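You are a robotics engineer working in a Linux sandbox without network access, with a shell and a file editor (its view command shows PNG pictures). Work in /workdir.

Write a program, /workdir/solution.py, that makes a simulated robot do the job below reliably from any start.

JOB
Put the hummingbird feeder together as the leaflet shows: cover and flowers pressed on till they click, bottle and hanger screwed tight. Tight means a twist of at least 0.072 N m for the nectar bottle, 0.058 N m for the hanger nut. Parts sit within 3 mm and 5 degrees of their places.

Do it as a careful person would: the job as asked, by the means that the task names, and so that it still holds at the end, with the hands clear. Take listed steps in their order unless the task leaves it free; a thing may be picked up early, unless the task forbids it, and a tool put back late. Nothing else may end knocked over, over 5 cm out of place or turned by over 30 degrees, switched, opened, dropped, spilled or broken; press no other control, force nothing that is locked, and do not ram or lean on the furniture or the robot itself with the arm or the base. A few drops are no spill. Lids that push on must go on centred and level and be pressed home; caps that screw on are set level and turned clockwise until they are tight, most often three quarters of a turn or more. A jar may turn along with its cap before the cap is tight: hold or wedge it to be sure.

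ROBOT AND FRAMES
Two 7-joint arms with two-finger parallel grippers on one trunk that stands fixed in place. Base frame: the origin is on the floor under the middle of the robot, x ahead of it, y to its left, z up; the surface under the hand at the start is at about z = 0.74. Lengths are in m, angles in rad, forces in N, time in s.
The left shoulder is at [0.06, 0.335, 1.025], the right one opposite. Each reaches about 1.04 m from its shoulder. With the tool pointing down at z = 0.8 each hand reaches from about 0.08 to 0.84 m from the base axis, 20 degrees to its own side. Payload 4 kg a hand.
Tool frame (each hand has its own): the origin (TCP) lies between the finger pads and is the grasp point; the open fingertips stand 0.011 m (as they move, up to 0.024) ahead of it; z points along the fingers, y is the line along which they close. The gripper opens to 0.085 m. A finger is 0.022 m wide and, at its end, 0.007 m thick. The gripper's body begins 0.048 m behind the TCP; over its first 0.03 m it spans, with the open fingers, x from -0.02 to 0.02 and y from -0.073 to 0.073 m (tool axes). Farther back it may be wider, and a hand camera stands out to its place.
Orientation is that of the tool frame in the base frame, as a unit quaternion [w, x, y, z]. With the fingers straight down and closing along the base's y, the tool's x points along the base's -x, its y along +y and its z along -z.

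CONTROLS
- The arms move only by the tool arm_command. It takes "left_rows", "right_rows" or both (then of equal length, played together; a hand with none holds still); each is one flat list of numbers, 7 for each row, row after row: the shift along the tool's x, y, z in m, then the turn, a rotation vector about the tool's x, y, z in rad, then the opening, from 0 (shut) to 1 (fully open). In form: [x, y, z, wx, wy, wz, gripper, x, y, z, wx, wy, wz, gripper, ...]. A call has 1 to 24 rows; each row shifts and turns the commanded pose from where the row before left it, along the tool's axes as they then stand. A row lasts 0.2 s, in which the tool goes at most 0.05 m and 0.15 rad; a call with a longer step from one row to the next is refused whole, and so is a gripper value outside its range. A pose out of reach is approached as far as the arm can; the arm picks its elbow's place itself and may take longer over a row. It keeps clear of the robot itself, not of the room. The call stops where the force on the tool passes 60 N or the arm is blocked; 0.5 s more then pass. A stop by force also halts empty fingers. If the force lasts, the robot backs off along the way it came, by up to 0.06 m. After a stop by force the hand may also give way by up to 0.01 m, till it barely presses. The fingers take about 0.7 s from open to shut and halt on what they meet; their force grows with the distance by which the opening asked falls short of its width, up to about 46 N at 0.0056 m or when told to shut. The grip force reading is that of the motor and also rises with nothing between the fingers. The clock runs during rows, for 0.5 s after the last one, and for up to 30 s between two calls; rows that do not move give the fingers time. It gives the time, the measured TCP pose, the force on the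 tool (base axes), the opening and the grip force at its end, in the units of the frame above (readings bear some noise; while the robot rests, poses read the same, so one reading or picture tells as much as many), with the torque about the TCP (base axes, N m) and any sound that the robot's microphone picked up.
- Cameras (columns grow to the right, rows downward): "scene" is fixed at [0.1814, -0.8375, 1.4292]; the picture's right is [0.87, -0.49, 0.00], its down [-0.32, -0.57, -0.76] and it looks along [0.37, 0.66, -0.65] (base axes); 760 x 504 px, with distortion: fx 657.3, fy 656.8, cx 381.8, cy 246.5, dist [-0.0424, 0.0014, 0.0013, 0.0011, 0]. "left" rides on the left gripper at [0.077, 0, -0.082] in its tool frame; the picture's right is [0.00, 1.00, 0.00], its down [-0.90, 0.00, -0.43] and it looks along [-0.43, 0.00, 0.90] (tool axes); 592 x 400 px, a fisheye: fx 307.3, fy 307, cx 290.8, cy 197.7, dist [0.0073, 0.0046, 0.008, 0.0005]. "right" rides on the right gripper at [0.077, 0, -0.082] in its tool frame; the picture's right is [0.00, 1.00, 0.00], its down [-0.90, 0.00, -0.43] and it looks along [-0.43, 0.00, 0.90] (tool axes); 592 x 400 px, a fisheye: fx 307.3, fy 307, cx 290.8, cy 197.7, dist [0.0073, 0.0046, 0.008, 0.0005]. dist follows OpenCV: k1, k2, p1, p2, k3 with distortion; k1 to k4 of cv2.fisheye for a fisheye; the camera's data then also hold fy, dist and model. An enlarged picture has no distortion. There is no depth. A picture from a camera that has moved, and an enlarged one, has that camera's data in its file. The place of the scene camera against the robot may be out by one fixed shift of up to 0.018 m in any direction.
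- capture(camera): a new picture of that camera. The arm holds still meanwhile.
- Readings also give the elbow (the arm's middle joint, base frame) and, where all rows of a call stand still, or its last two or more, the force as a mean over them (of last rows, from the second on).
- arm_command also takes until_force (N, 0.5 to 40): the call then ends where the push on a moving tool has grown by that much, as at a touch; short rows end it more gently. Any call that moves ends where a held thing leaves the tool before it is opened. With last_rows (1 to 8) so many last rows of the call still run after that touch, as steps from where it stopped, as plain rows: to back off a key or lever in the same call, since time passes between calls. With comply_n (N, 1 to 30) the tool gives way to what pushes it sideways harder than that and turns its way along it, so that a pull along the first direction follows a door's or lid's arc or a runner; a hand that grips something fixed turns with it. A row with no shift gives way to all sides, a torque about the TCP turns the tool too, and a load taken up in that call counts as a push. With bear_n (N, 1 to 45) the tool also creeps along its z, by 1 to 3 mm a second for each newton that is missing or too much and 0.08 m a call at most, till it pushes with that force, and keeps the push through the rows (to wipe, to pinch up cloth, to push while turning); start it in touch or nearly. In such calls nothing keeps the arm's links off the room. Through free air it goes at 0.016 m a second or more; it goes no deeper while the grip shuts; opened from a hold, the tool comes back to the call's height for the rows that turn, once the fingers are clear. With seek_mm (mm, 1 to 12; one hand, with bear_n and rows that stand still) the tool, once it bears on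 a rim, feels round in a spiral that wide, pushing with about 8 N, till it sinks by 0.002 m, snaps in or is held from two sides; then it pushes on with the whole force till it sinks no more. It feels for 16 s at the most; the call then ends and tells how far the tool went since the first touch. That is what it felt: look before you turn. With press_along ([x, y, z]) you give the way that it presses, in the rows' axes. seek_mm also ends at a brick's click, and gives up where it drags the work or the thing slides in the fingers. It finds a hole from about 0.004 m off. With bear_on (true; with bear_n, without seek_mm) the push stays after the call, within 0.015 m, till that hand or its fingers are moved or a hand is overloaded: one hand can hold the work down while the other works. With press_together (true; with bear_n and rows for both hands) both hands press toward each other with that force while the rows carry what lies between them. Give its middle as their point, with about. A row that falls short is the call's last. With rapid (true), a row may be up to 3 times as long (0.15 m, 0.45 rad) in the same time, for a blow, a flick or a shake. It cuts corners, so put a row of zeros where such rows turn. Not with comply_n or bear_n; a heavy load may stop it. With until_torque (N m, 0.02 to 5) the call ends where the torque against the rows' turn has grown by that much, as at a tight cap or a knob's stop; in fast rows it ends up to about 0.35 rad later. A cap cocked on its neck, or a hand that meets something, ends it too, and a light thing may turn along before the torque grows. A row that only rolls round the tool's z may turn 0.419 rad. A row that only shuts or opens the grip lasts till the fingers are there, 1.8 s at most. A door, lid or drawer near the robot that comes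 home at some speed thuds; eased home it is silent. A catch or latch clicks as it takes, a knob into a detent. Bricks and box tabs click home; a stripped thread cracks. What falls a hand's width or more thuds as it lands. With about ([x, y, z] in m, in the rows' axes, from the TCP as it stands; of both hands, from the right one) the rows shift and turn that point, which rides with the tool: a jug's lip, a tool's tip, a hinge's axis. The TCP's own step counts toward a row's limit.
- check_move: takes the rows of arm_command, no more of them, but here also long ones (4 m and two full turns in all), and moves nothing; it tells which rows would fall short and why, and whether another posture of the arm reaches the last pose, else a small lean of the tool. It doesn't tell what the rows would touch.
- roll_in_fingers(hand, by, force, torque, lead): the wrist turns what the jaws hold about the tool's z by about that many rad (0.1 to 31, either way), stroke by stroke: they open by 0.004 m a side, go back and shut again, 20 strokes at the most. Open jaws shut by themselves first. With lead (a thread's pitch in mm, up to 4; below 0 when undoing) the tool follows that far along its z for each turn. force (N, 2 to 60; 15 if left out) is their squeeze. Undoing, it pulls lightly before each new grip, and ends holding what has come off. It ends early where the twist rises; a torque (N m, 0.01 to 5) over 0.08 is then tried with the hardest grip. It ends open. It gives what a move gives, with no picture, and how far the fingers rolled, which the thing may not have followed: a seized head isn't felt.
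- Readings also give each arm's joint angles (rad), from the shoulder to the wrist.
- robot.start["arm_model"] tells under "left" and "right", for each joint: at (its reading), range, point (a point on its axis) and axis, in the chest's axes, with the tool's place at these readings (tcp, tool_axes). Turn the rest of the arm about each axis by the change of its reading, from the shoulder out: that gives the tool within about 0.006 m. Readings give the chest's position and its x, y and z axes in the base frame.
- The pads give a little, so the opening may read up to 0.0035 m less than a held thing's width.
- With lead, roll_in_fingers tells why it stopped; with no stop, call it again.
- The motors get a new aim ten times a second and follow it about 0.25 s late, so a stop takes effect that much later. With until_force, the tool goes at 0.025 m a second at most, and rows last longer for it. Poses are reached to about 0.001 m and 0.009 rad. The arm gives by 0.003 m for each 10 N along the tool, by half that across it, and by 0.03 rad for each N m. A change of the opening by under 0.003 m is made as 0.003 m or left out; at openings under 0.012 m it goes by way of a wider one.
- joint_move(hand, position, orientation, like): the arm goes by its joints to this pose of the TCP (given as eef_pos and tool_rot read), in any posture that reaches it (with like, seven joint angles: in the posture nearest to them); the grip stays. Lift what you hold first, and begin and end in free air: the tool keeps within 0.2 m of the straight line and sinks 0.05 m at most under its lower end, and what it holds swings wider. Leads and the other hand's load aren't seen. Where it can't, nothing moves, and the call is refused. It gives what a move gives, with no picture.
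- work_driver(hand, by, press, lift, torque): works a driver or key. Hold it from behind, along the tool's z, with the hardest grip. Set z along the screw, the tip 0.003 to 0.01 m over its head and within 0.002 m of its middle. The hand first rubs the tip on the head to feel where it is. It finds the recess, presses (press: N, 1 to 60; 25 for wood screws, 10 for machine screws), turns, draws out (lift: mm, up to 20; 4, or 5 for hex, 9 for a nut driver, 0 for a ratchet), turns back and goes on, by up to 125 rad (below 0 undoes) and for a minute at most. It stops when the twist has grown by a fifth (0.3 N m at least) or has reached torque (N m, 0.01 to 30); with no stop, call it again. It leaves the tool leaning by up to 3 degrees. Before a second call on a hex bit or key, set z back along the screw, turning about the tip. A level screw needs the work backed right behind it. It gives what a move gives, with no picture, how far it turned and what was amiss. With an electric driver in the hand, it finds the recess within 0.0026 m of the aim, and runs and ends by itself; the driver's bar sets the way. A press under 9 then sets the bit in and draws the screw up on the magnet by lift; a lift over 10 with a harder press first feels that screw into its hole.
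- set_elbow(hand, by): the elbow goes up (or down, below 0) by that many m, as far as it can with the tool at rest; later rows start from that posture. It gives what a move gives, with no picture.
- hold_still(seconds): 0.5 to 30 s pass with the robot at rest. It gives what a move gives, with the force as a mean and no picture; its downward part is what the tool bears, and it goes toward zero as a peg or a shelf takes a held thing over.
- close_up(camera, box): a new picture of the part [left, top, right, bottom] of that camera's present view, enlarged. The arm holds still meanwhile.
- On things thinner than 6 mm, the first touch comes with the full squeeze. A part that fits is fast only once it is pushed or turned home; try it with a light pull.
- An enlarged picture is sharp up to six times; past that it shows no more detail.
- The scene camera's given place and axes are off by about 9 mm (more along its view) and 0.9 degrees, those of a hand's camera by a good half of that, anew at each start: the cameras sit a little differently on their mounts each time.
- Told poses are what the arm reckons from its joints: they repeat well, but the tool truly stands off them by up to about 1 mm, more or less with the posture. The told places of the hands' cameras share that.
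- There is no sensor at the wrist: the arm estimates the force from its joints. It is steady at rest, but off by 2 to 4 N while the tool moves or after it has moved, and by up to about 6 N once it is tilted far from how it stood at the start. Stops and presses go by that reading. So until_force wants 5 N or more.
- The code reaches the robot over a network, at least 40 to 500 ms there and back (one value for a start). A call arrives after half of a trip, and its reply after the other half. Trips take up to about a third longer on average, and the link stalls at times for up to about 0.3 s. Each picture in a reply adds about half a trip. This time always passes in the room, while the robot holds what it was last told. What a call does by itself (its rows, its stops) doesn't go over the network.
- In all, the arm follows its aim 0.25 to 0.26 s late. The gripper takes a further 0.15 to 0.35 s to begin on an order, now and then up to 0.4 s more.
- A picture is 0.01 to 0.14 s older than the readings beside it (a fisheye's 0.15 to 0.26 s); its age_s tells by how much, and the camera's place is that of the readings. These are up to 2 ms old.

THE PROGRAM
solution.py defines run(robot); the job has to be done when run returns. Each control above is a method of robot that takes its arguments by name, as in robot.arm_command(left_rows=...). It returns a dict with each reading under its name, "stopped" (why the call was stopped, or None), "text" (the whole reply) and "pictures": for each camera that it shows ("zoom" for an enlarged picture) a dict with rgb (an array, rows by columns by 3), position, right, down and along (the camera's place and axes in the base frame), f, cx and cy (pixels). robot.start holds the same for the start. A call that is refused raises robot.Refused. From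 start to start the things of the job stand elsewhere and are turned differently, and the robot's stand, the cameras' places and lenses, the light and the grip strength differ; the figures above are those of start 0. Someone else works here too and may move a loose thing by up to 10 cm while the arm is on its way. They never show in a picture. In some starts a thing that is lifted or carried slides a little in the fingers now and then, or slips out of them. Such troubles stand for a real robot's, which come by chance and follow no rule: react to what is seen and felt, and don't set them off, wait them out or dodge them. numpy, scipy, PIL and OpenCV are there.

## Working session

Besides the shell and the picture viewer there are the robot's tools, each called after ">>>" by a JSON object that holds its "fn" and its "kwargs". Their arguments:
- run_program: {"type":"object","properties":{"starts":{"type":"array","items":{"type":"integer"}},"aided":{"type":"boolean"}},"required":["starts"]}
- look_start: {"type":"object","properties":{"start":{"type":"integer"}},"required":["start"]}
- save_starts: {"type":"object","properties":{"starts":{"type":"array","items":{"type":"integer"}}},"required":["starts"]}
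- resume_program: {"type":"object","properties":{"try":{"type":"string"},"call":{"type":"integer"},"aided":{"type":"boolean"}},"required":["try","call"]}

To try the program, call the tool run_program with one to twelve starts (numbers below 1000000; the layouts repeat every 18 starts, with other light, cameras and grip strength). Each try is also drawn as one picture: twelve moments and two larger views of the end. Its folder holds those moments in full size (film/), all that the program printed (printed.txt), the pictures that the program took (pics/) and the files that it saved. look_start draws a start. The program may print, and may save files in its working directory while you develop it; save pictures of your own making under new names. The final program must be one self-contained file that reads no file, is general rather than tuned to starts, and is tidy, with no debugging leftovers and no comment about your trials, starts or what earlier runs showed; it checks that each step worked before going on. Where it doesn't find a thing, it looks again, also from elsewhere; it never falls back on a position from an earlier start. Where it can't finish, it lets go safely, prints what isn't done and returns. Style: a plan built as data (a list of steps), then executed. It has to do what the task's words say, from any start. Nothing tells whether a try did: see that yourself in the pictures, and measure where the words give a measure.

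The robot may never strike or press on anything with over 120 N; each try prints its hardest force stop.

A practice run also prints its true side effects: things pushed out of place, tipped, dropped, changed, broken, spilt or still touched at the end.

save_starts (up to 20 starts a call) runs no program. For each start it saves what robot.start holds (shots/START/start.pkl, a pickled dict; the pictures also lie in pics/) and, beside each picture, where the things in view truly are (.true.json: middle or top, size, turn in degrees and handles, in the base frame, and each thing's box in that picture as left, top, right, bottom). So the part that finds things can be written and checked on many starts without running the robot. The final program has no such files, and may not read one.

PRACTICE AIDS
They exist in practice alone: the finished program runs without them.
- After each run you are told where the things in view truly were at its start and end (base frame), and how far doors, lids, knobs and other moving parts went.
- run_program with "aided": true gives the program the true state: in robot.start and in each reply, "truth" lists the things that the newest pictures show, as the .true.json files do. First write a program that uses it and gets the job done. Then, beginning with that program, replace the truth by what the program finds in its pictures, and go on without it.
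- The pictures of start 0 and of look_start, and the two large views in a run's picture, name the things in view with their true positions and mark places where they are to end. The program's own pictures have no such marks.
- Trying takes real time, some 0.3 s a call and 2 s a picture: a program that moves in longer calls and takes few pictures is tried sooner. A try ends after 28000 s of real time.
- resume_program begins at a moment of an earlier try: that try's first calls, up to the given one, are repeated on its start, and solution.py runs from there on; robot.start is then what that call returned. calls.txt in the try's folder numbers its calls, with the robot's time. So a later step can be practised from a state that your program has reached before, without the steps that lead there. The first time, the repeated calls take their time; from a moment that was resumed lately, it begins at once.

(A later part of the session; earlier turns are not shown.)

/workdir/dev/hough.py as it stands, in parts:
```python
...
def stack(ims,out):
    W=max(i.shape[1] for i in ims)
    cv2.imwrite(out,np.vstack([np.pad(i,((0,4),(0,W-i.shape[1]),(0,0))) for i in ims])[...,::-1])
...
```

View /tmp/m.png

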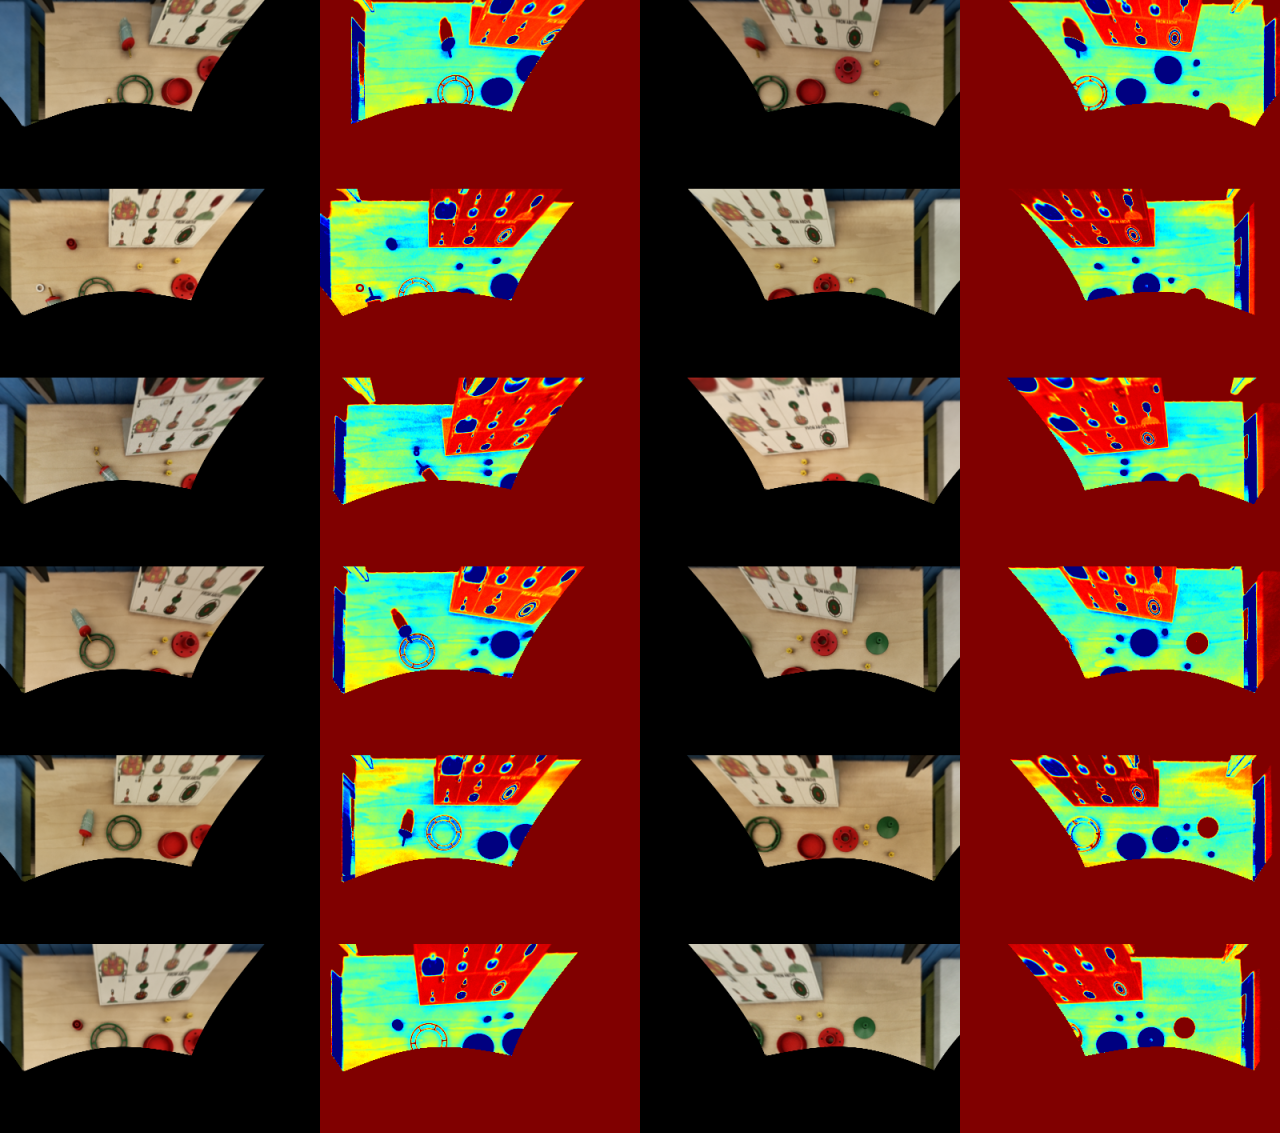

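```bash
mkdir -p /workdir/dev/src; cd /workdir/dev/src; cat > a_head.py <<'E'
"""Puts the hummingbird feeder together, in the order of its leaflet.

The hand cameras find the parts by laying outlines of their known shapes over the pictures.
Each part is measured again in the fingers, next to its seat, before it goes in, and each
step is checked by depth, sound, torque and a last picture before the next one begins.
"""
import itertools
from collections import namedtuple

import cv2
import numpy as np
from numpy.linalg import inv, norm
from scipy.ndimage import gaussian_filter1d
from scipy.spatial.transform import Rotation

MM = 0.001
DEG = np.pi / 180
TABLE = 0.74
UP = np.array([0.0, 0.0, 1.0])

# One step of the job. Heights are those of the part's foot, in mm over the table: "clear"
# just over what it has to go onto, "entered" once it is no longer on a rim, "seat" at home.
# "guide" names the features it is aimed by; "twist" is the torque that counts as tight.
Step = namedtuple("Step", "action kind guide clear entered seat twist", defaults=[None] * 5)

PLAN = [
    Step("site", "basin"),
    Step("rest", "ring", ("basin",), 28, 11, 6),
    Step("snap", "cover", ("basin",), 28, 25, 21),
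    *[Step("snap", "flower", ("hole", "dot"), 31.2, 27, 21)] * 6,
    Step("drop", "seal", ("dot",), 52.5, 56, 32),
    Step("screw", "bottle", ("dot",), 52.5, 50.5, 40, 0.072),
    Step("rest", "guard", ("rod",), 204, 147, 142),
    Step("rest", "moat", ("rod",), 204, 181, 176),
    Step("screw", "nut", ("rod",), 204, 203, 196, 0.058),
]

# How a part is held, in mm: its width in the jaws, their opening on the way in, the height
# on its axis that the pads cross, how far the tips go past that, the height they must stay
# over, and the radius of the wall for parts that are pinched by their rim.
Grip = namedtuple("Grip", "width opening height past floor rim", defaults=[0])

TOP_GRIPS = {
    "basin": Grip(3.2, 20, 22, 8, 8, 58.6),
    "ring": Grip(5.1, 15, 9, 4.5, 1, 84.5),
    "cover": Grip(49.2, 65, 22, 9, 11.5),
    "flower": Grip(24.5, 37, 18.5, 4, 11.5),
    "seal": Grip(29, 50, 4, 3.8, 0.2),
    "bottle": Grip(24.8, 40, 117, 3.5, 113),
    "guard": Grip(25.6, 42, 29, 5, 22),
    "moat": Grip(44.2, 60, 11, 5, 1.5),
    "nut": Grip(4.9, 20, 27, 8, 17),
}
SIDE_GRIPS = {
    "bottle": Grip(56, 78, 68, 12, None),
    "nut": Grip(21.2, 38, 3, 7, None),
    "flower": Grip(24.5, 38, 18, 5, None),
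}


class Setback(Exception):
    """Something did not go as intended; the step is taken up again after a fresh look."""


# ------------------------------------------------------------------------------- geometry

def turn(vector):
    return Rotation.from_rotvec(vector).as_matrix()


def turn_vector(axes):
    return Rotation.from_matrix(axes).as_rotvec()


def pose(position=(0, 0, 0), axes=np.eye(3)):
    result = np.eye(4)
    result[:3, :3], result[:3, 3] = axes, position
    return result


def shifted(place, by):
    return pose(place[:3, 3] + by, place[:3, :3])


def backed(tool, distance):
    return shifted(tool, -distance * tool[:3, 2])


def turned_about(point, vector):
    axes = turn(vector)
    return pose(point - axes @ point, axes)


def apply(place, points):
    return points @ place[:3, :3].T + place[:3, 3]


def angle(a, b):
    return np.arctan2(norm(np.cross(a, b)), np.dot(a, b))


def swing(a, b):
    """The shortest turn that takes direction a to direction b."""
    axis = np.cross(a, b)
    return axis / max(norm(axis), 1e-12) * angle(a, b)


def difference(a, b):
    """Distance and angle between two poses."""
    return norm(a[:3, 3] - b[:3, 3]), norm(turn_vector(a[:3, :3].T @ b[:3, :3]))


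def wrap(value):
    return (value + np.pi) % (2 * np.pi) - np.pi


def ramp(value, low, high):
    return max(0.0, (value - low) / (high - low))


def downward(yaw, tilt=0.0):
    """Tool axes: the camera looks towards the heading yaw, the fingers lean that way by tilt."""
    return turn(yaw * UP) @ turn([0, -tilt, 0]) @ np.diag([-1.0, 1.0, -1.0])


# --------------------------------------------------------------------------------- shapes
# A shape is a list of convex pieces, given in mm round the part's own upright axis.

Piece = namedtuple("Piece", "tag colour points level")


def piece(tag, colour, points, level=None):
    points = np.array(points, float) * MM
    return Piece(tag, colour, points, points[:, 2].mean() if level is None else level * MM)


def round_piece(tag, colour, profile, centre=(0, 0), level=None):
    """A turned piece with the profile [(radius, height), ...]."""
    corners = int(np.clip(12 + max(r for r, _ in profile), 16, 72))
    around = np.arange(corners) * 2 * np.pi / corners
    return piece(tag, colour, [(centre[0] + r * np.cos(a), centre[1] + r * np.sin(a), z)
                               for r, z in profile for a in around], level)


def hoop(tag, colour, radii, heights, count=36):
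    return [piece(tag, colour, [(r * np.cos(a), r * np.sin(a), z) for r in radii for z in heights
                                for a in (k + np.array([0, 0.5, 1])) * 2 * np.pi / count])
            for k in range(count)]


def spots(radius, count):
    around = np.arange(count) * 2 * np.pi / count
    return radius * np.stack([np.cos(around), np.sin(around)], axis=1)


def spoke(heading):
    corners = np.array(list(itertools.product((64, 83), (-2.5, 2.5), (4, 9))))
    return piece("spoke", "green", corners @ turn(heading * UP).T)


def eyelet_side(index):
    return piece("nut", "yellow", [
        ((11.1 + out) * np.cos(a), across, 26 + (11.1 + out) * np.sin(a))
        for a in (index * 30 * DEG, (index + 1) * 30 * DEG) for out, across in spots(2.46, 8)])


HOLES = spots(45, 6)
SHAPES = {
    "basin": [round_piece("basin", "red", [(66.2, 0), (66.2, 6)]),
              round_piece("basin", "red", [(60.2, 6), (60.2, 26.8), (59, 28)])],
    "ring": [*hoop("perch", "green", (82, 87.1), (4, 14.3)),
             *hoop("collar", "green", (61.1, 65.1), (0, 9.3)),
             *[spoke((30 + 60 * k) * DEG) for k in range(6)]],
    "cover": [round_piece("cover", "red", [(64, 0), (64, 9.2), (63, 10.2)]),
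              *[round_piece("hole", "dark", [(5.1, 10.2)], centre) for centre in HOLES],
              round_piece("cover", "red", [(24.6, 10.2), (24.6, 31.5)])],
    "flower": [round_piece("flower", "yellow", [(3.3, 0), (4.5, 4), (4.5, 13.6)], level=11),
               *[round_piece("flower", "yellow", [(6.9, 13.6), (6.9, 21), (5.6, 22.6)], centre)
                 for centre in spots(6, 5)],
               round_piece("dot", "dark", [(2.4, 19)], level=20)],
    "seal": hoop("seal", "white", (12, 19), (8,), 16),
    "bottle": [round_piece("glass", "glass", [(16, 0), (16, 14)]),
               round_piece("glass", "glass", [(16, 14), (24.6, 32)]),
               *[round_piece("glass", "glass", [(24.6, z), (24.6, z + 14)])
                 for z in range(32, 100, 14)],
               round_piece("cap", "red", [(28.7, 101.4), (28.7, 109), (21.9, 112.4)]),
               round_piece("cap", "red", [(12.2, 112.4), (12.2, 120)]),
               *[round_piece("rod", "yellow", [(4, z), (4, z + 4)]) for z in range(120, 164, 4)]],
    "guard": [round_piece("guard", "green", [(56, 0), (56, 3.8), (12.8, 22)]),
              round_piece("guard", "green", [(12.8, 22), (12.8, 34)], level=33)],
    "moat": [round_piece("moat", "red", [(22.1, 0), (22.1, 19.6)], level=19.6)],
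    "nut": [round_piece("nut", "yellow", [(10.6, 0), (10.6, 11.5), (6, 14)]),
            *[eyelet_side(k) for k in range(12)]],
}

# The tilts, in degrees, at which a part comes to rest, and the turn that leaves it alike.
RESTS = {"flower": (0, 54, 90, 180), "bottle": (89.5, 0), "nut": (108.8, 0)}
PERIODS = {"ring": 60, "cover": 60, "flower": 72, "nut": 180}
MAIN_COLOURS = {"feeder": "red", "basin": "red", "cover": "red", "moat": "red", "bottle": "red",
                "ring": "green", "guard": "green", "flower": "yellow", "nut": "yellow",
                "seal": "white"}


class Body:
    """A shape at a pose."""

    def __init__(self, kind, place, pieces=None):
        self.kind, self.place = kind, place
        self.pieces = SHAPES[kind] if pieces is None else pieces

    def at(self, place):
        return Body(self.kind, place, self.pieces)

    @property
    def position(self):
        return self.place[:3, 3]

    @property
    def axis(self):
        return self.place[:3, 2]

    @property
    def tilt(self):
        return angle(self.axis, UP)

    def points(self, colour=None):
        return apply(self.place, np.vstack([p.points for p in self.pieces
                                            if colour in (None, p.colour)]))

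    def middle(self, colour=None):
        points = self.points(colour)
        return (points.min(axis=0) + points.max(axis=0)) / 2

    def columns(self):
        """Upright cylinders round the pieces, as rows of x, y, radius, top and bottom."""
        rows = []
        for part in self.pieces:
            points = apply(self.place, part.points)
            centre = points[:, :2].mean(axis=0)
            rows.append([*centre, norm(points[:, :2] - centre, axis=1).max(),
                         points[:, 2].max(), points[:, 2].min()])
        return np.array(rows)

    def joined(self, other):
        """This body with another one fixed to it."""
        local = inv(self.place) @ other.place
        return Body(self.kind, self.place, self.pieces + [
            Piece(p.tag, p.colour, apply(local, p.points), p.level + local[2, 3])
            for p in other.pieces if p.tag != "spoke"])


def fingertip(opening):
    """How far the fingertips stand ahead of the TCP."""
    return np.sqrt(0.0571 ** 2 - (opening / 2 - 0.0049) ** 2) - 0.0326


def block(tag, *spans):
    lines = [np.linspace(a, b, 2 + int(abs(b - a) / 21)) for a, b in spans]
    return piece(tag, "hand", list(itertools.product(*lines)), level=0)


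def hand_shape(opening, closing_to=None):
    """The gripper in its tool frame; the tips are taken as far out as they come in closing."""
    half = opening / 2 / MM
    tip = fingertip(closing_to or opening) / MM
    pieces = [block("palm", (-20, 20), (-42, 42), (-100, -48)),
              block("rear", (65, 100), (-13, 13), (-115, -80)),
              block("rear", (-55, -37), (-20, 20), (-118, -80)),
              block("rear", (35, 81), (-45, 45), (-160, -140)),
              round_piece("rear", "hand", [(40, -100), (47, -160), (47, -230), (50, -330)])]
    for side in (1, -1):
        pieces += [
            block("finger", (-11, 11), (side * half, side * (half + 7)), (tip - 38, tip)),
            block("finger", (-9, 9), (side * (half + 6), side * (half + 13)), (tip - 44, tip - 6)),
            block("palm", (-18, 18), (side * (half - 4), side * (half + 32)), (tip - 75, tip - 42))]
    return pieces


E
cat > b_vision.py <<'E'
# ------------------------------------------------------------------------------- pictures

CAMERA = pose((0.077, 0, -0.0813), turn([0, -25.5 * DEG, 0]) @ turn(90 * DEG * UP))


class Eye:
    """A hand camera: its lens, its error on the mount and the colour it gives the table."""

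    def __init__(self, picture):
        self.lens = picture
        self.mount = np.eye(4)
        self.calibrated = False
        self.wood = None


def project(lens, camera, points):
    local = (points - camera[:3, 3]) @ camera[:3, :3]
    centre = np.array([lens["cx"], lens["cy"]])
    if lens.get("model") != "fisheye":
        return local[..., :2] / np.maximum(local[..., 2:], 0.003) * lens["f"] + centre
    radius = np.maximum(norm(local[..., :2], axis=-1, keepdims=True), 1e-9)
    slant = np.arctan2(radius, local[..., 2:])
    bent = slant * np.polyval([*lens["dist"][::-1], 1], np.minimum(slant, 1.3) ** 2)
    return local[..., :2] / radius * bent * [lens["f"], lens["fy"]] + centre


def chroma(rgb):
    """Redness and blueness against green, which do not depend on the brightness."""
    logs = np.log(rgb + 8.0)
    return logs[..., 0] - logs[..., 1], logs[..., 2] - logs[..., 1]


def has_colour(rgb, colour, wood):
    red, blue = chroma(rgb)
    red, blue = red - wood[0], blue - wood[1]
    if colour == "red":
        return (red > 0.45) & (blue > -0.35)
    if colour == "green":
        return (red < -0.27) & (blue < 0.14)
    if colour == "yellow":
        return (blue < -0.38) & (red > -0.2) & (red < 0.5)
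    lit = rgb[..., 1] > 0.45 * wood[2]
    if colour == "white":
        return (blue - red > 0.19) & (red > -0.3) & lit
    if colour == "glass":
        return (blue - red > 0.2) & (red < -0.1) & lit
    if colour == "brown":
        return (red > 0.13) & (red < 0.6) & (blue > -0.55) & (rgb[..., 1] < 0.62 * wood[2])
    return (abs(red) < 0.22) & (blue > -0.3) & (blue - red < 0.19) & (rgb[..., 1] > 0.3 * wood[2])


class View:
    """A picture from a hand camera, with the hand and its load that stand in front of it."""

    def __init__(self, picture, eye, opening):
        self.picture, self.eye = picture, eye
        self.rgb = cv2.GaussianBlur(picture["rgb"].astype(np.float32), (0, 0), 0.7)
        self.told = pose(picture["position"],
                         np.array([picture["right"], picture["down"], picture["along"]]).T)
        self.tool = self.told @ inv(CAMERA)
        self.screens = [Body("hand", self.tool,
                             [p for p in hand_shape(opening) if p.tag != "rear"])]

    @property
    def camera(self):
        return self.told @ self.eye.mount

    def project(self, points):
        return project(self.picture, self.camera, points)

    def sample(self, pixels):
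        pixels = pixels.astype(np.float32)
        return cv2.remap(self.rgb, pixels[..., 0], pixels[..., 1], cv2.INTER_LINEAR,
                         borderMode=cv2.BORDER_CONSTANT)

    def pixels_per_metre(self, point):
        return self.picture["f"] / ((point - self.camera[:3, 3]) @ self.camera[:3, 2])

    def level_shift(self, point, pixels):
        """The level shift of a point that moves it by so many pixels in an enlarged picture."""
        lens, camera = self.picture, self.camera
        seen = (self.project(point) + pixels - [lens["cx"], lens["cy"]]) / lens["f"]
        ray = camera[:3, :3] @ [*seen, 1]
        return camera[:3, 3] + ray * (point[2] - camera[2, 3]) / ray[2] - point


Painted = namedtuple("Painted", "piece points pixels hull")


def paint(view, bodies, scale=1.0):
    """Paints the bodies' pieces from far to near. Each pixel tells its piece, or -1."""
    height, width = np.round(np.array(view.rgb.shape[:2]) * scale).astype(int)
    canvas = np.full((height, width), -1, np.int16)
    painted = []
    for body in bodies:
        points = body.points()
        pixels = np.clip(view.project(points), -4000, 4000)
        starts = np.cumsum([0] + [len(p.points) for p in body.pieces])
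        facing = np.sign(body.axis @ (view.camera[:3, 3] - body.middle()))
        for index in np.argsort([facing * p.level for p in body.pieces], kind="stable"):
            span = slice(starts[index], starts[index + 1])
            hull = cv2.convexHull(pixels[span].astype(np.float32), returnPoints=False)[:, 0]
            corners = ((pixels[span][hull] + 0.5) * scale - 0.5) * 16
            cv2.fillConvexPoly(canvas, np.round(corners).astype(np.int32), len(painted), shift=4)
            painted.append(Painted(body.pieces[index], points[span], pixels[span], hull))
    return canvas, painted


def outline(view, body, tags):
    """Points on the body's visible colour borders, with their normals in the picture."""
    canvas, painted = paint(view, [body] + view.screens)
    colours = np.array([p.piece.colour for p in painted] + [""])
    edges = [(np.full(len(p.hull), number), p.points[p.hull], np.roll(p.points[p.hull], -1, 0),
              p.pixels[p.hull], np.roll(p.pixels[p.hull], -1, 0))
             for number, p in enumerate(painted[:len(body.pieces)])
             if tags is None or p.piece.tag in tags]
    owner, begin, end, first, last = (np.concatenate(column) for column in zip(*edges))
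    length = np.maximum(norm(last - first, axis=1), 1e-6)
    run = np.concatenate([[0], np.cumsum(length)])
    marks = np.arange(2, run[-1], 4.0)
    edge = np.searchsorted(run, marks) - 1
    share = ((marks - run[edge]) / length[edge])[:, None]
    points = begin[edge] + share * (end - begin)[edge]
    pixels = first[edge] + share * (last - first)[edge]
    normals = ((last - first) / length[:, None])[edge, ::-1] * [1, -1]
    keep = np.all((pixels > 5) & (pixels < np.array(canvas.shape[::-1]) - 6), axis=1)
    owner, points, pixels, normals = owner[edge][keep], points[keep], pixels[keep], normals[keep]
    inner, outer = (canvas[tuple(np.round(pixels + step * normals).astype(int).T[::-1])]
                    for step in (-2.5, 2.5))
    keep = (colours[inner] == colours[owner]) & (colours[outer] != colours[owner]) & (outer < owner)
    return points[keep], normals[keep], colours[owner[keep]]


def find_edges(view, pixels, normals, colours, reach):
    """How far along each normal the border of that colour lies, and whether there is one."""
    steps = np.arange(-reach - 3, reach + 3.01, 0.5)
    profiles = view.sample(pixels[:, None] + normals[:, None] * steps[None, :, None])
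    slope = norm(gaussian_filter1d(profiles, 1.4, axis=1, order=1), axis=2)
    inner, outer = profiles[:, :-12], profiles[:, 12:]
    border = np.zeros(inner.shape[:2], bool)
    for colour in set(colours):
        rows = colours == colour
        if colour == "dark":
            border[rows] = (inner[rows, :, 0] < 0.62 * outer[rows, :, 0]) & (
                has_colour(outer[rows], "red", view.eye.wood)
                | has_colour(outer[rows], "yellow", view.eye.wood))
        else:
            border[rows] = (has_colour(inner[rows], colour, view.eye.wood)
                            & ~has_colour(outer[rows], colour, view.eye.wood))
    strength = slope[:, 6:-6] * border * np.exp(-0.5 * (steps[6:-6] / reach) ** 2)
    best = np.argmax(strength, axis=1) + 6
    before, peak, after = (slope[np.arange(len(best)), best + k] for k in (-1, 0, 1))
    fine = 0.25 * (before - after) / np.minimum(before - 2 * peak + after, -1e-6)
    return steps[best] + np.clip(fine, -0.5, 0.5), border.any(axis=1)


# A body laid over a picture, with the lengths of its outline that lie on an edge and off one.
Match = namedtuple("Match", "body found missed")


def trusted(match, share=0.6, length=15 * MM):
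    return match.found > length and match.found > share * (match.found + match.missed)


def align(views, body, slack, pivot=None, tags=None, reaches=(5, 2.5, 1.2, 0.8), mount_slack=None):
    """Moves the body till its outline lies on the edges in the pictures.

    slack tells how far it may shift (mm) and turn (degrees) along the axes of the pivot pose.
    With mount_slack the camera's error on its mount is solved for as well.
    """
    eye = views[0].eye
    pivot = pose(body.middle()) if pivot is None else pivot
    units = np.array([MM] * 3 + [DEG] * 3)
    spread = np.concatenate([np.multiply(part, units) for part in (slack, mount_slack) if part])
    first_mount = eye.mount

    def motion(x):
        return pivot @ pose(x[:3], turn(x[3:6])) @ inv(pivot)

    def mount(x):
        return first_mount @ pose(x[6:9], turn(x[9:])) if mount_slack else first_mount

    def misfit(x, sightings):
        move, error = motion(x), mount(x)
        return np.concatenate([
            np.sum((project(view.picture, view.told @ error, apply(move, points)) - edges)
                   * normals, axis=1) / scale
            for view, points, normals, edges, scale in sightings])

    x = np.zeros(len(spread))
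    for reach in reaches:
        eye.mount, move, sightings, spacings, total = mount(x), motion(x), [], [], 0.0
        for view in views:
            now = body.at(move @ body.place)
            scale = view.pixels_per_metre(now.middle())
            points, normals, colours = outline(view, now, tags)
            if len(points) == 0:
                continue
            pixels = view.project(points)
            offsets, seen = find_edges(view, pixels, normals, colours, max(3, reach * MM * scale))
            sightings.append((view, apply(inv(move), points[seen]), normals[seen],
                              (pixels + offsets[:, None] * normals)[seen], scale))
            spacings += [4 / scale] * int(seen.sum())
            total += 4 / scale * len(points)
        if len(spacings) < 6:
            eye.mount = first_mount
            return Match(body, 0.0, max(total, MM))
        softness = max(0.25, reach / 4) * MM
        for _ in range(5):
            residual = misfit(x, sightings)
            slopes = np.stack([misfit(x + 0.01 * step, sightings) - residual
                               for step in np.diag(spread)], axis=1) / 0.01
            weights = np.array(spacings) / (4 * MM) / (softness ** 2 + residual ** 2)
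            x = x - spread * np.linalg.solve(
                slopes.T @ (weights[:, None] * slopes) + np.eye(len(x)),
                slopes.T @ (weights * residual) + x / spread)
    eye.mount = mount(x)
    found = float(np.sum(np.array(spacings)[abs(misfit(x, sightings)) < 0.75 * MM]))
    return Match(body.at(motion(x) @ body.place), found, total - found)


def best_overlaps(view, guesses, reach):
    """Slides each guess over the table to where its colours fit; gives (score, body) pairs."""
    scale = 0.25
    small = cv2.resize(view.rgb, None, fx=scale, fy=scale, interpolation=cv2.INTER_AREA)
    hidden = paint(view, view.screens, scale)[0] >= 0
    margin = int(np.ceil(reach * view.pixels_per_metre(guesses[0].middle()) * scale))
    masks = {}
    results = []
    for guess in guesses:
        canvas, painted = paint(view, [guess], scale)
        colours = np.array([p.piece.colour for p in painted] + [""])
        scores, total = 0.0, 0
        for colour in set(colours) - {"", "dark"}:
            inside = (colours == colour)[canvas].astype(np.uint8)
            band = cv2.dilate(inside, np.ones((3, 3)), iterations=4) - inside
            if not (inside.any() and band.any()):
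                continue
            if colour not in masks:
                mask = np.where(hidden, 0.4, has_colour(small, colour, view.eye.wood))
                masks[colour] = np.pad(mask.astype(np.float32), margin, constant_values=0.4)
            weights = inside / inside.sum() - band / band.sum()
            scores = scores + inside.sum() * cv2.matchTemplate(
                masks[colour], weights.astype(np.float32), cv2.TM_CCORR)
            total += inside.sum()
        if total:
            _, score, _, where = cv2.minMaxLoc(scores / total)
            shift = view.level_shift(guess.middle(), (np.array(where) - margin) / scale)
            results.append((score, guess.at(shifted(guess.place, shift))))
    return sorted(results, key=lambda result: -result[0])


def resting(kind, spot, support=TABLE):
    """The ways in which a part can rest with its main colour at a spot."""
    guesses = []
    for tilt in RESTS.get(kind, (0,)):
        period = PERIODS.get(kind, 1) if tilt in (0, 180) else 360
        for yaw in np.arange(0, period, 10 if kind == "cover" else 15):
            body = Body(kind, pose(axes=turn(yaw * DEG * UP) @ turn([tilt * DEG, 0, 0])))
            foot = support + (0.0034 if kind == "bottle" and tilt else 0) * 0
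            shift = [*(spot[:2] - body.middle(MAIN_COLOURS[kind])[:2]),
                     foot - body.points()[:, 2].min()]
            guesses.append(body.at(shifted(body.place, shift)))
    return guesses


def recognise(view, guesses, reach):
    """The guess that explains most of the picture, laid exactly over it; None if none does."""
    ranked = best_overlaps(view, guesses, reach)
    matches, tried = [], set()
    for score, body in ranked:
        family = body.kind, round(body.tilt / (20 * DEG))
        if family in tried or score < max(0.25, ranked[0][0] - 0.15) or len(tried) == 3:
            continue
        tried.add(family)
        height = 0.7 if view.eye.calibrated else 5
        lean = 0.2 if body.tilt < 2 * DEG or body.tilt > 178 * DEG else 3
        if body.kind == "flower" and lean > 1:
            height, lean = height + 2, 12
        matches.append(align([view], body, (8, 8, height, lean, lean, 15)))
    matches = [match for match in matches if trusted(match)]
    return max(matches, key=lambda match: match.found - match.missed).body if matches else None


E
cd /workdir; cat > dev/off.py <<'E'
import sys,pickle,time,json
exec(open('/workdir/dev/src/a_head.py').read()); exec(open('/workdir/dev/src/b_vision.py').read())
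np.set_printoptions(precision=4, suppress=True, linewidth=160)
def overlay(view,body,tags=None,im=None):
    im=view.picture['rgb'].copy() if im is None else im
    pts,n,c=outline(view,body,tags)
    if len(pts):
        px=view.project(pts); off,seen=find_edges(view,px,n,c,3)
        for p,s in zip(px,seen): cv2.circle(im,tuple(np.round(p*16).astype(int)),20,(0,255,255) if s else (255,0,255),-1,cv2.LINE_AA,shift=4)
    return im
def sheet(ims,cols=4,size=340,out='/tmp/m.png'):
    L=[]
    for im in ims:
        c=np.zeros((592,592,3),np.uint8); c[:im.shape[0],:im.shape[1]]=im[:592,:592]; L.append(cv2.resize(c,(size,size),interpolation=cv2.INTER_AREA)[...,::-1])
    L+=[L[0]*0]*(-len(L)%cols)
    cv2.imwrite(out,np.vstack([np.hstack(L[i:i+cols]) for i in range(0,len(L),cols)]))
def desc(b): return None if b is None else (b.kind,np.round(b.position,4).tolist(),round(b.tilt/DEG,1),round(np.arctan2(b.place[1,0],b.place[0,0])/DEG,1))
E
python3 - <<'E'
exec(open('/workdir/dev/off.py').read())
print(CAMERA)
P=pickle.load(open('runs/004_start0/pics.pkl','rb'))
print([(i,p[0],p[1][0]) for i,p in enumerate(P)])
print({k:v for k,v in P[0][2].items() if k!='rgb'})
L=pickle.load(open('runs/007_start0/log.pkl','rb'))
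print([ (k,v) for n,kw,r in L if 'snap' in r['text'] for k,v in r.items() if 'snap' in str(v) and k!='text'][:2])
s=pickle.load(open('shots/0/start.pkl','rb'))
for h in('left','right'): print(s['arm_model'][h]['axis'][6],s['arm_model'][h]['tool_axes'],s['arm_model'][h]['point'][1])
E
```

```text
[[ 0.     -0.9026 -0.4305  0.077 ]
 [ 1.      0.      0.      0.    ]
 [ 0.     -0.4305  0.9026 -0.0813]
 [ 0.      0.      0.      1.    ]]
[(0, 'feeder basin 0.27 90 0', 'l'), (1, 'feeder basin 0.27 -60 25', 'l'), (2, 'feeder basin 0.27 0 25', 'l'), (3, 'feeder basin 0.36 0 25', 'l'), (4, 'feeder basin 0.27 0 45', 'l'), (5, 'feeder basin 0.27 -45 75', 'l'), (6, 'perch ring 0.27 0 0', 'l'), (7, 'perch ring 0.27 0 45', 'l'), (8, 'perch ring 0.27 0 75', 'l'), (9, 'bottle seal 0.18 0 0', 'l'), (10, 'bottle seal 0.18 -70 50', 'l'), (11, 'ant moat 0.18 0 0', 'l'), (12, 'ant moat 0.18 -70 35', 'l'), (13, 'feeder flower 0.18 0 0', 'l'), (14, 'feeder flower 0.18 -60 45', 'l'), (15, 'hanger nut 0.19 0 0', 'l'), (16, 'hanger nut 0.2 46 60', 'l'), (17, 'hanger nut 0.2 135 50', 'l'), (18, 'nectar bottle 0.22 0 0', 'l'), (19, 'nectar bottle 0.22 76 0', 'l'), (20, 'nectar bottle 0.25 76 70', 'l'), (21, 'nectar bottle 0.25 166 60', 'l'), (22, 'basin cover 0.22 0 0', 'r'), (23, 'basin cover 0.22 -60 0', 'r'), (24, 'basin cover 0.22 0 25', 'r'), (25, 'basin cover 0.3 0 25', 'r'), (26, 'basin cover 0.22 0 45', 'r'), (27, 'basin cover 0.25 30 75', 'r'), (28, 'rain guard 0.2 0 0', 'r'), (29, 'rain guard 0.22 0 45', 'r'), (30, 'flower holder 0.25 0 0', 'r')]
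{'position': array([ 0.5644, -0.093 ,  1.0226]), 'right': array([-1.    ,  0.0009,  0.    ]), 'down': array([0.0009, 0.9261, 0.3773]), 'along': array([ 0.0004,  0.3773, -0.9261]), 'f': 832.9, 'cx': 298.6, 'cy': 655.3, 'age_s': 0.236}
[('heard', 'snap'), ('heard', 'snap')]
[0.0009, -0.0013, -1.0] [[-1.0, 0.0017, -0.0009], [0.0017, 1.0, -0.0013], [0.0009, -0.0013, -1.0]] [0.06, 0.3354, 0.0]
[-0.0028, -0.0023, 1.0] [[-1.0, 0.0042, -0.0028], [0.0042, 1.0, 0.0023], [0.0028, 0.0023, -1.0]] [0.0568, -0.3343, 0.0]
```

```bash
cd /workdir; ls; ls dev dev/src runs; cat dev/src/a_head.py
```

```text
dev
pics
runs
shots
solution.py
start0
dev:
base0.py
cal0.py
h3.py
hough.py
hough2.py
lay.py
mont.py
off.py
showlog.py
src
v0.py

dev/src:
a_head.py
b_vision.py

runs:
002_start0
003_start0
004_start0
005_start0
006_start0
007_start0
008_start0
009_start0
010_start2
011_start0
012_start0
013_start0
014_start0
015_start0
016_start0
017_start1
017_start10
017_start3
017_start5
017_start6
017_start8
"""Puts the hummingbird feeder together, in the order of its leaflet.

The hand cameras find the parts by laying outlines of their known shapes over the pictures.
Each part is measured again in the fingers, next to its seat, before it goes in, and each
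step is checked by depth, sound, torque and a last picture before the next one begins.
"""
import itertools
from collections import namedtuple

import cv2
import numpy as np
from numpy.linalg import inv, norm
from scipy.ndimage import gaussian_filter1d
from scipy.spatial.transform import Rotation

MM = 0.001
DEG = np.pi / 180
TABLE = 0.74
UP = np.array([0.0, 0.0, 1.0])

# One step of the job. Heights are those of the part's foot, in mm over the table: "clear"
# just over what it has to go onto, "entered" once it is no longer on a rim, "seat" at home.
# "guide" names the features it is aimed by; "twist" is the torque that counts as tight.
Step = namedtuple("Step", "action kind guide clear entered seat twist", defaults=[None] * 5)

PLAN = [
    Step("site", "basin"),
    Step("rest", "ring", ("basin",), 28, 11, 6),
    Step("snap", "cover", ("basin",), 28, 25, 21),
    *[Step("snap", "flower", ("hole", "dot"), 31.2, 27, 21)] * 6,
    Step("drop", "seal", ("dot",), 52.5, 56, 32),
    Step("screw", "bottle", ("dot",), 52.5, 50.5, 40, 0.072),
    Step("rest", "guard", ("rod",), 204, 147, 142),
    Step("rest", "moat", ("rod",), 204, 181, 176),
    Step("screw", "nut", ("rod",), 204, 203, 196, 0.058),
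]

# How a part is held, in mm: its width in the jaws, their opening on the way in, the height
# on its axis that the pads cross, how far the tips go past that, the height they must stay
# over, and the radius of the wall for parts that are pinched by their rim.
Grip = namedtuple("Grip", "width opening height past floor rim", defaults=[0])

TOP_GRIPS = {
    "basin": Grip(3.2, 20, 22, 8, 8, 58.6),
    "ring": Grip(5.1, 15, 9, 4.5, 1, 84.5),
    "cover": Grip(49.2, 65, 22, 9, 11.5),
    "flower": Grip(24.5, 37, 18.5, 4, 11.5),
    "seal": Grip(29, 50, 4, 3.8, 0.2),
    "bottle": Grip(24.8, 40, 117, 3.5, 113),
    "guard": Grip(25.6, 42, 29, 5, 22),
    "moat": Grip(44.2, 60, 11, 5, 1.5),
    "nut": Grip(4.9, 20, 27, 8, 17),
}
SIDE_GRIPS = {
    "bottle": Grip(56, 78, 68, 12, None),
    "nut": Grip(21.2, 38, 3, 7, None),
    "flower": Grip(24.5, 38, 18, 5, None),
}


class Setback(Exception):
    """Something did not go as intended; the step is taken up again after a fresh look."""


# ------------------------------------------------------------------------------- geometry

def turn(vector):
    return Rotation.from_rotvec(vector).as_matrix()


def turn_vector(axes):
    return Rotation.from_matrix(axes).as_rotvec()


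def pose(position=(0, 0, 0), axes=np.eye(3)):
    result = np.eye(4)
    result[:3, :3], result[:3, 3] = axes, position
    return result


def shifted(place, by):
    return pose(place[:3, 3] + by, place[:3, :3])


def backed(tool, distance):
    return shifted(tool, -distance * tool[:3, 2])


def turned_about(point, vector):
    axes = turn(vector)
    return pose(point - axes @ point, axes)


def apply(place, points):
    return points @ place[:3, :3].T + place[:3, 3]


def angle(a, b):
    return np.arctan2(norm(np.cross(a, b)), np.dot(a, b))


def swing(a, b):
    """The shortest turn that takes direction a to direction b."""
    axis = np.cross(a, b)
    return axis / max(norm(axis), 1e-12) * angle(a, b)


def difference(a, b):
    """Distance and angle between two poses."""
    return norm(a[:3, 3] - b[:3, 3]), norm(turn_vector(a[:3, :3].T @ b[:3, :3]))


def wrap(value):
    return (value + np.pi) % (2 * np.pi) - np.pi


def ramp(value, low, high):
    return max(0.0, (value - low) / (high - low))


def downward(yaw, tilt=0.0):
    """Tool axes: the camera looks towards the heading yaw, the fingers lean that way by tilt."""
    return turn(yaw * UP) @ turn([0, -tilt, 0]) @ np.diag([-1.0, 1.0, -1.0])


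# --------------------------------------------------------------------------------- shapes
# A shape is a list of convex pieces, given in mm round the part's own upright axis.

Piece = namedtuple("Piece", "tag colour points level")


def piece(tag, colour, points, level=None):
    points = np.array(points, float) * MM
    return Piece(tag, colour, points, points[:, 2].mean() if level is None else level * MM)


def round_piece(tag, colour, profile, centre=(0, 0), level=None):
    """A turned piece with the profile [(radius, height), ...]."""
    corners = int(np.clip(12 + max(r for r, _ in profile), 16, 72))
    around = np.arange(corners) * 2 * np.pi / corners
    return piece(tag, colour, [(centre[0] + r * np.cos(a), centre[1] + r * np.sin(a), z)
                               for r, z in profile for a in around], level)


def hoop(tag, colour, radii, heights, count=36):
    return [piece(tag, colour, [(r * np.cos(a), r * np.sin(a), z) for r in radii for z in heights
                                for a in (k + np.array([0, 0.5, 1])) * 2 * np.pi / count])
            for k in range(count)]


def spots(radius, count):
    around = np.arange(count) * 2 * np.pi / count
    return radius * np.stack([np.cos(around), np.sin(around)], axis=1)


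def spoke(heading):
    corners = np.array(list(itertools.product((64, 83), (-2.5, 2.5), (4, 9))))
    return piece("spoke", "green", corners @ turn(heading * UP).T)


def eyelet_side(index):
    return piece("nut", "yellow", [
        ((11.1 + out) * np.cos(a), across, 26 + (11.1 + out) * np.sin(a))
        for a in (index * 30 * DEG, (index + 1) * 30 * DEG) for out, across in spots(2.46, 8)])


HOLES = spots(45, 6)
SHAPES = {
    "basin": [round_piece("basin", "red", [(66.2, 0), (66.2, 6)]),
              round_piece("basin", "red", [(60.2, 6), (60.2, 26.8), (59, 28)])],
    "ring": [*hoop("perch", "green", (82, 87.1), (4, 14.3)),
             *hoop("collar", "green", (61.1, 65.1), (0, 9.3)),
             *[spoke((30 + 60 * k) * DEG) for k in range(6)]],
    "cover": [round_piece("cover", "red", [(64, 0), (64, 9.2), (63, 10.2)]),
              *[round_piece("hole", "dark", [(5.1, 10.2)], centre) for centre in HOLES],
              round_piece("cover", "red", [(24.6, 10.2), (24.6, 31.5)])],
    "flower": [round_piece("flower", "yellow", [(3.3, 0), (4.5, 4), (4.5, 13.6)], level=11),
               *[round_piece("flower", "yellow", [(6.9, 13.6), (6.9, 21), (5.6, 22.6)], centre)
                 for centre in spots(6, 5)],
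               round_piece("dot", "dark", [(2.4, 19)], level=20)],
    "seal": hoop("seal", "white", (12, 19), (8,), 16),
    "bottle": [round_piece("glass", "glass", [(16, 0), (16, 14)]),
               round_piece("glass", "glass", [(16, 14), (24.6, 32)]),
               *[round_piece("glass", "glass", [(24.6, z), (24.6, z + 14)])
                 for z in range(32, 100, 14)],
               round_piece("cap", "red", [(28.7, 101.4), (28.7, 109), (21.9, 112.4)]),
               round_piece("cap", "red", [(12.2, 112.4), (12.2, 120)]),
               *[round_piece("rod", "yellow", [(4, z), (4, z + 4)]) for z in range(120, 164, 4)]],
    "guard": [round_piece("guard", "green", [(56, 0), (56, 3.8), (12.8, 22)]),
              round_piece("guard", "green", [(12.8, 22), (12.8, 34)], level=33)],
    "moat": [round_piece("moat", "red", [(22.1, 0), (22.1, 19.6)], level=19.6)],
    "nut": [round_piece("nut", "yellow", [(10.6, 0), (10.6, 11.5), (6, 14)]),
            *[eyelet_side(k) for k in range(12)]],
}

# The tilts, in degrees, at which a part comes to rest, and the turn that leaves it alike.
RESTS = {"flower": (0, 54, 90, 180), "bottle": (89.5, 0), "nut": (108.8, 0)}
PERIODS = {"ring": 60, "cover": 60, "flower": 72, "nut": 180}
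MAIN_COLOURS = {"feeder": "red", "basin": "red", "cover": "red", "moat": "red", "bottle": "red",
                "ring": "green", "guard": "green", "flower": "yellow", "nut": "yellow",
                "seal": "white"}


class Body:
    """A shape at a pose."""

    def __init__(self, kind, place, pieces=None):
        self.kind, self.place = kind, place
        self.pieces = SHAPES[kind] if pieces is None else pieces

    def at(self, place):
        return Body(self.kind, place, self.pieces)

    @property
    def position(self):
        return self.place[:3, 3]

    @property
    def axis(self):
        return self.place[:3, 2]

    @property
    def tilt(self):
        return angle(self.axis, UP)

    def points(self, colour=None):
        return apply(self.place, np.vstack([p.points for p in self.pieces
                                            if colour in (None, p.colour)]))

    def middle(self, colour=None):
        points = self.points(colour)
        return (points.min(axis=0) + points.max(axis=0)) / 2

    def columns(self):
        """Upright cylinders round the pieces, as rows of x, y, radius, top and bottom."""
        rows = []
        for part in self.pieces:
            points = apply(self.place, part.points)
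            centre = points[:, :2].mean(axis=0)
            rows.append([*centre, norm(points[:, :2] - centre, axis=1).max(),
                         points[:, 2].max(), points[:, 2].min()])
        return np.array(rows)

    def joined(self, other):
        """This body with another one fixed to it."""
        local = inv(self.place) @ other.place
        return Body(self.kind, self.place, self.pieces + [
            Piece(p.tag, p.colour, apply(local, p.points), p.level + local[2, 3])
            for p in other.pieces if p.tag != "spoke"])


def fingertip(opening):
    """How far the fingertips stand ahead of the TCP."""
    return np.sqrt(0.0571 ** 2 - (opening / 2 - 0.0049) ** 2) - 0.0326


def block(tag, *spans):
    lines = [np.linspace(a, b, 2 + int(abs(b - a) / 21)) for a, b in spans]
    return piece(tag, "hand", list(itertools.product(*lines)), level=0)


def hand_shape(opening, closing_to=None):
    """The gripper in its tool frame; the tips are taken as far out as they come in closing."""
    half = opening / 2 / MM
    tip = fingertip(closing_to or opening) / MM
    pieces = [block("palm", (-20, 20), (-42, 42), (-100, -48)),
              block("rear", (65, 100), (-13, 13), (-115, -80)),
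              block("rear", (-55, -37), (-20, 20), (-118, -80)),
              block("rear", (35, 81), (-45, 45), (-160, -140)),
              round_piece("rear", "hand", [(40, -100), (47, -160), (47, -230), (50, -330)])]
    for side in (1, -1):
        pieces += [
            block("finger", (-11, 11), (side * half, side * (half + 7)), (tip - 38, tip)),
            block("finger", (-9, 9), (side * (half + 6), side * (half + 13)), (tip - 44, tip - 6)),
            block("palm", (-18, 18), (side * (half - 4), side * (half + 32)), (tip - 75, tip - 42))]
    return pieces
```

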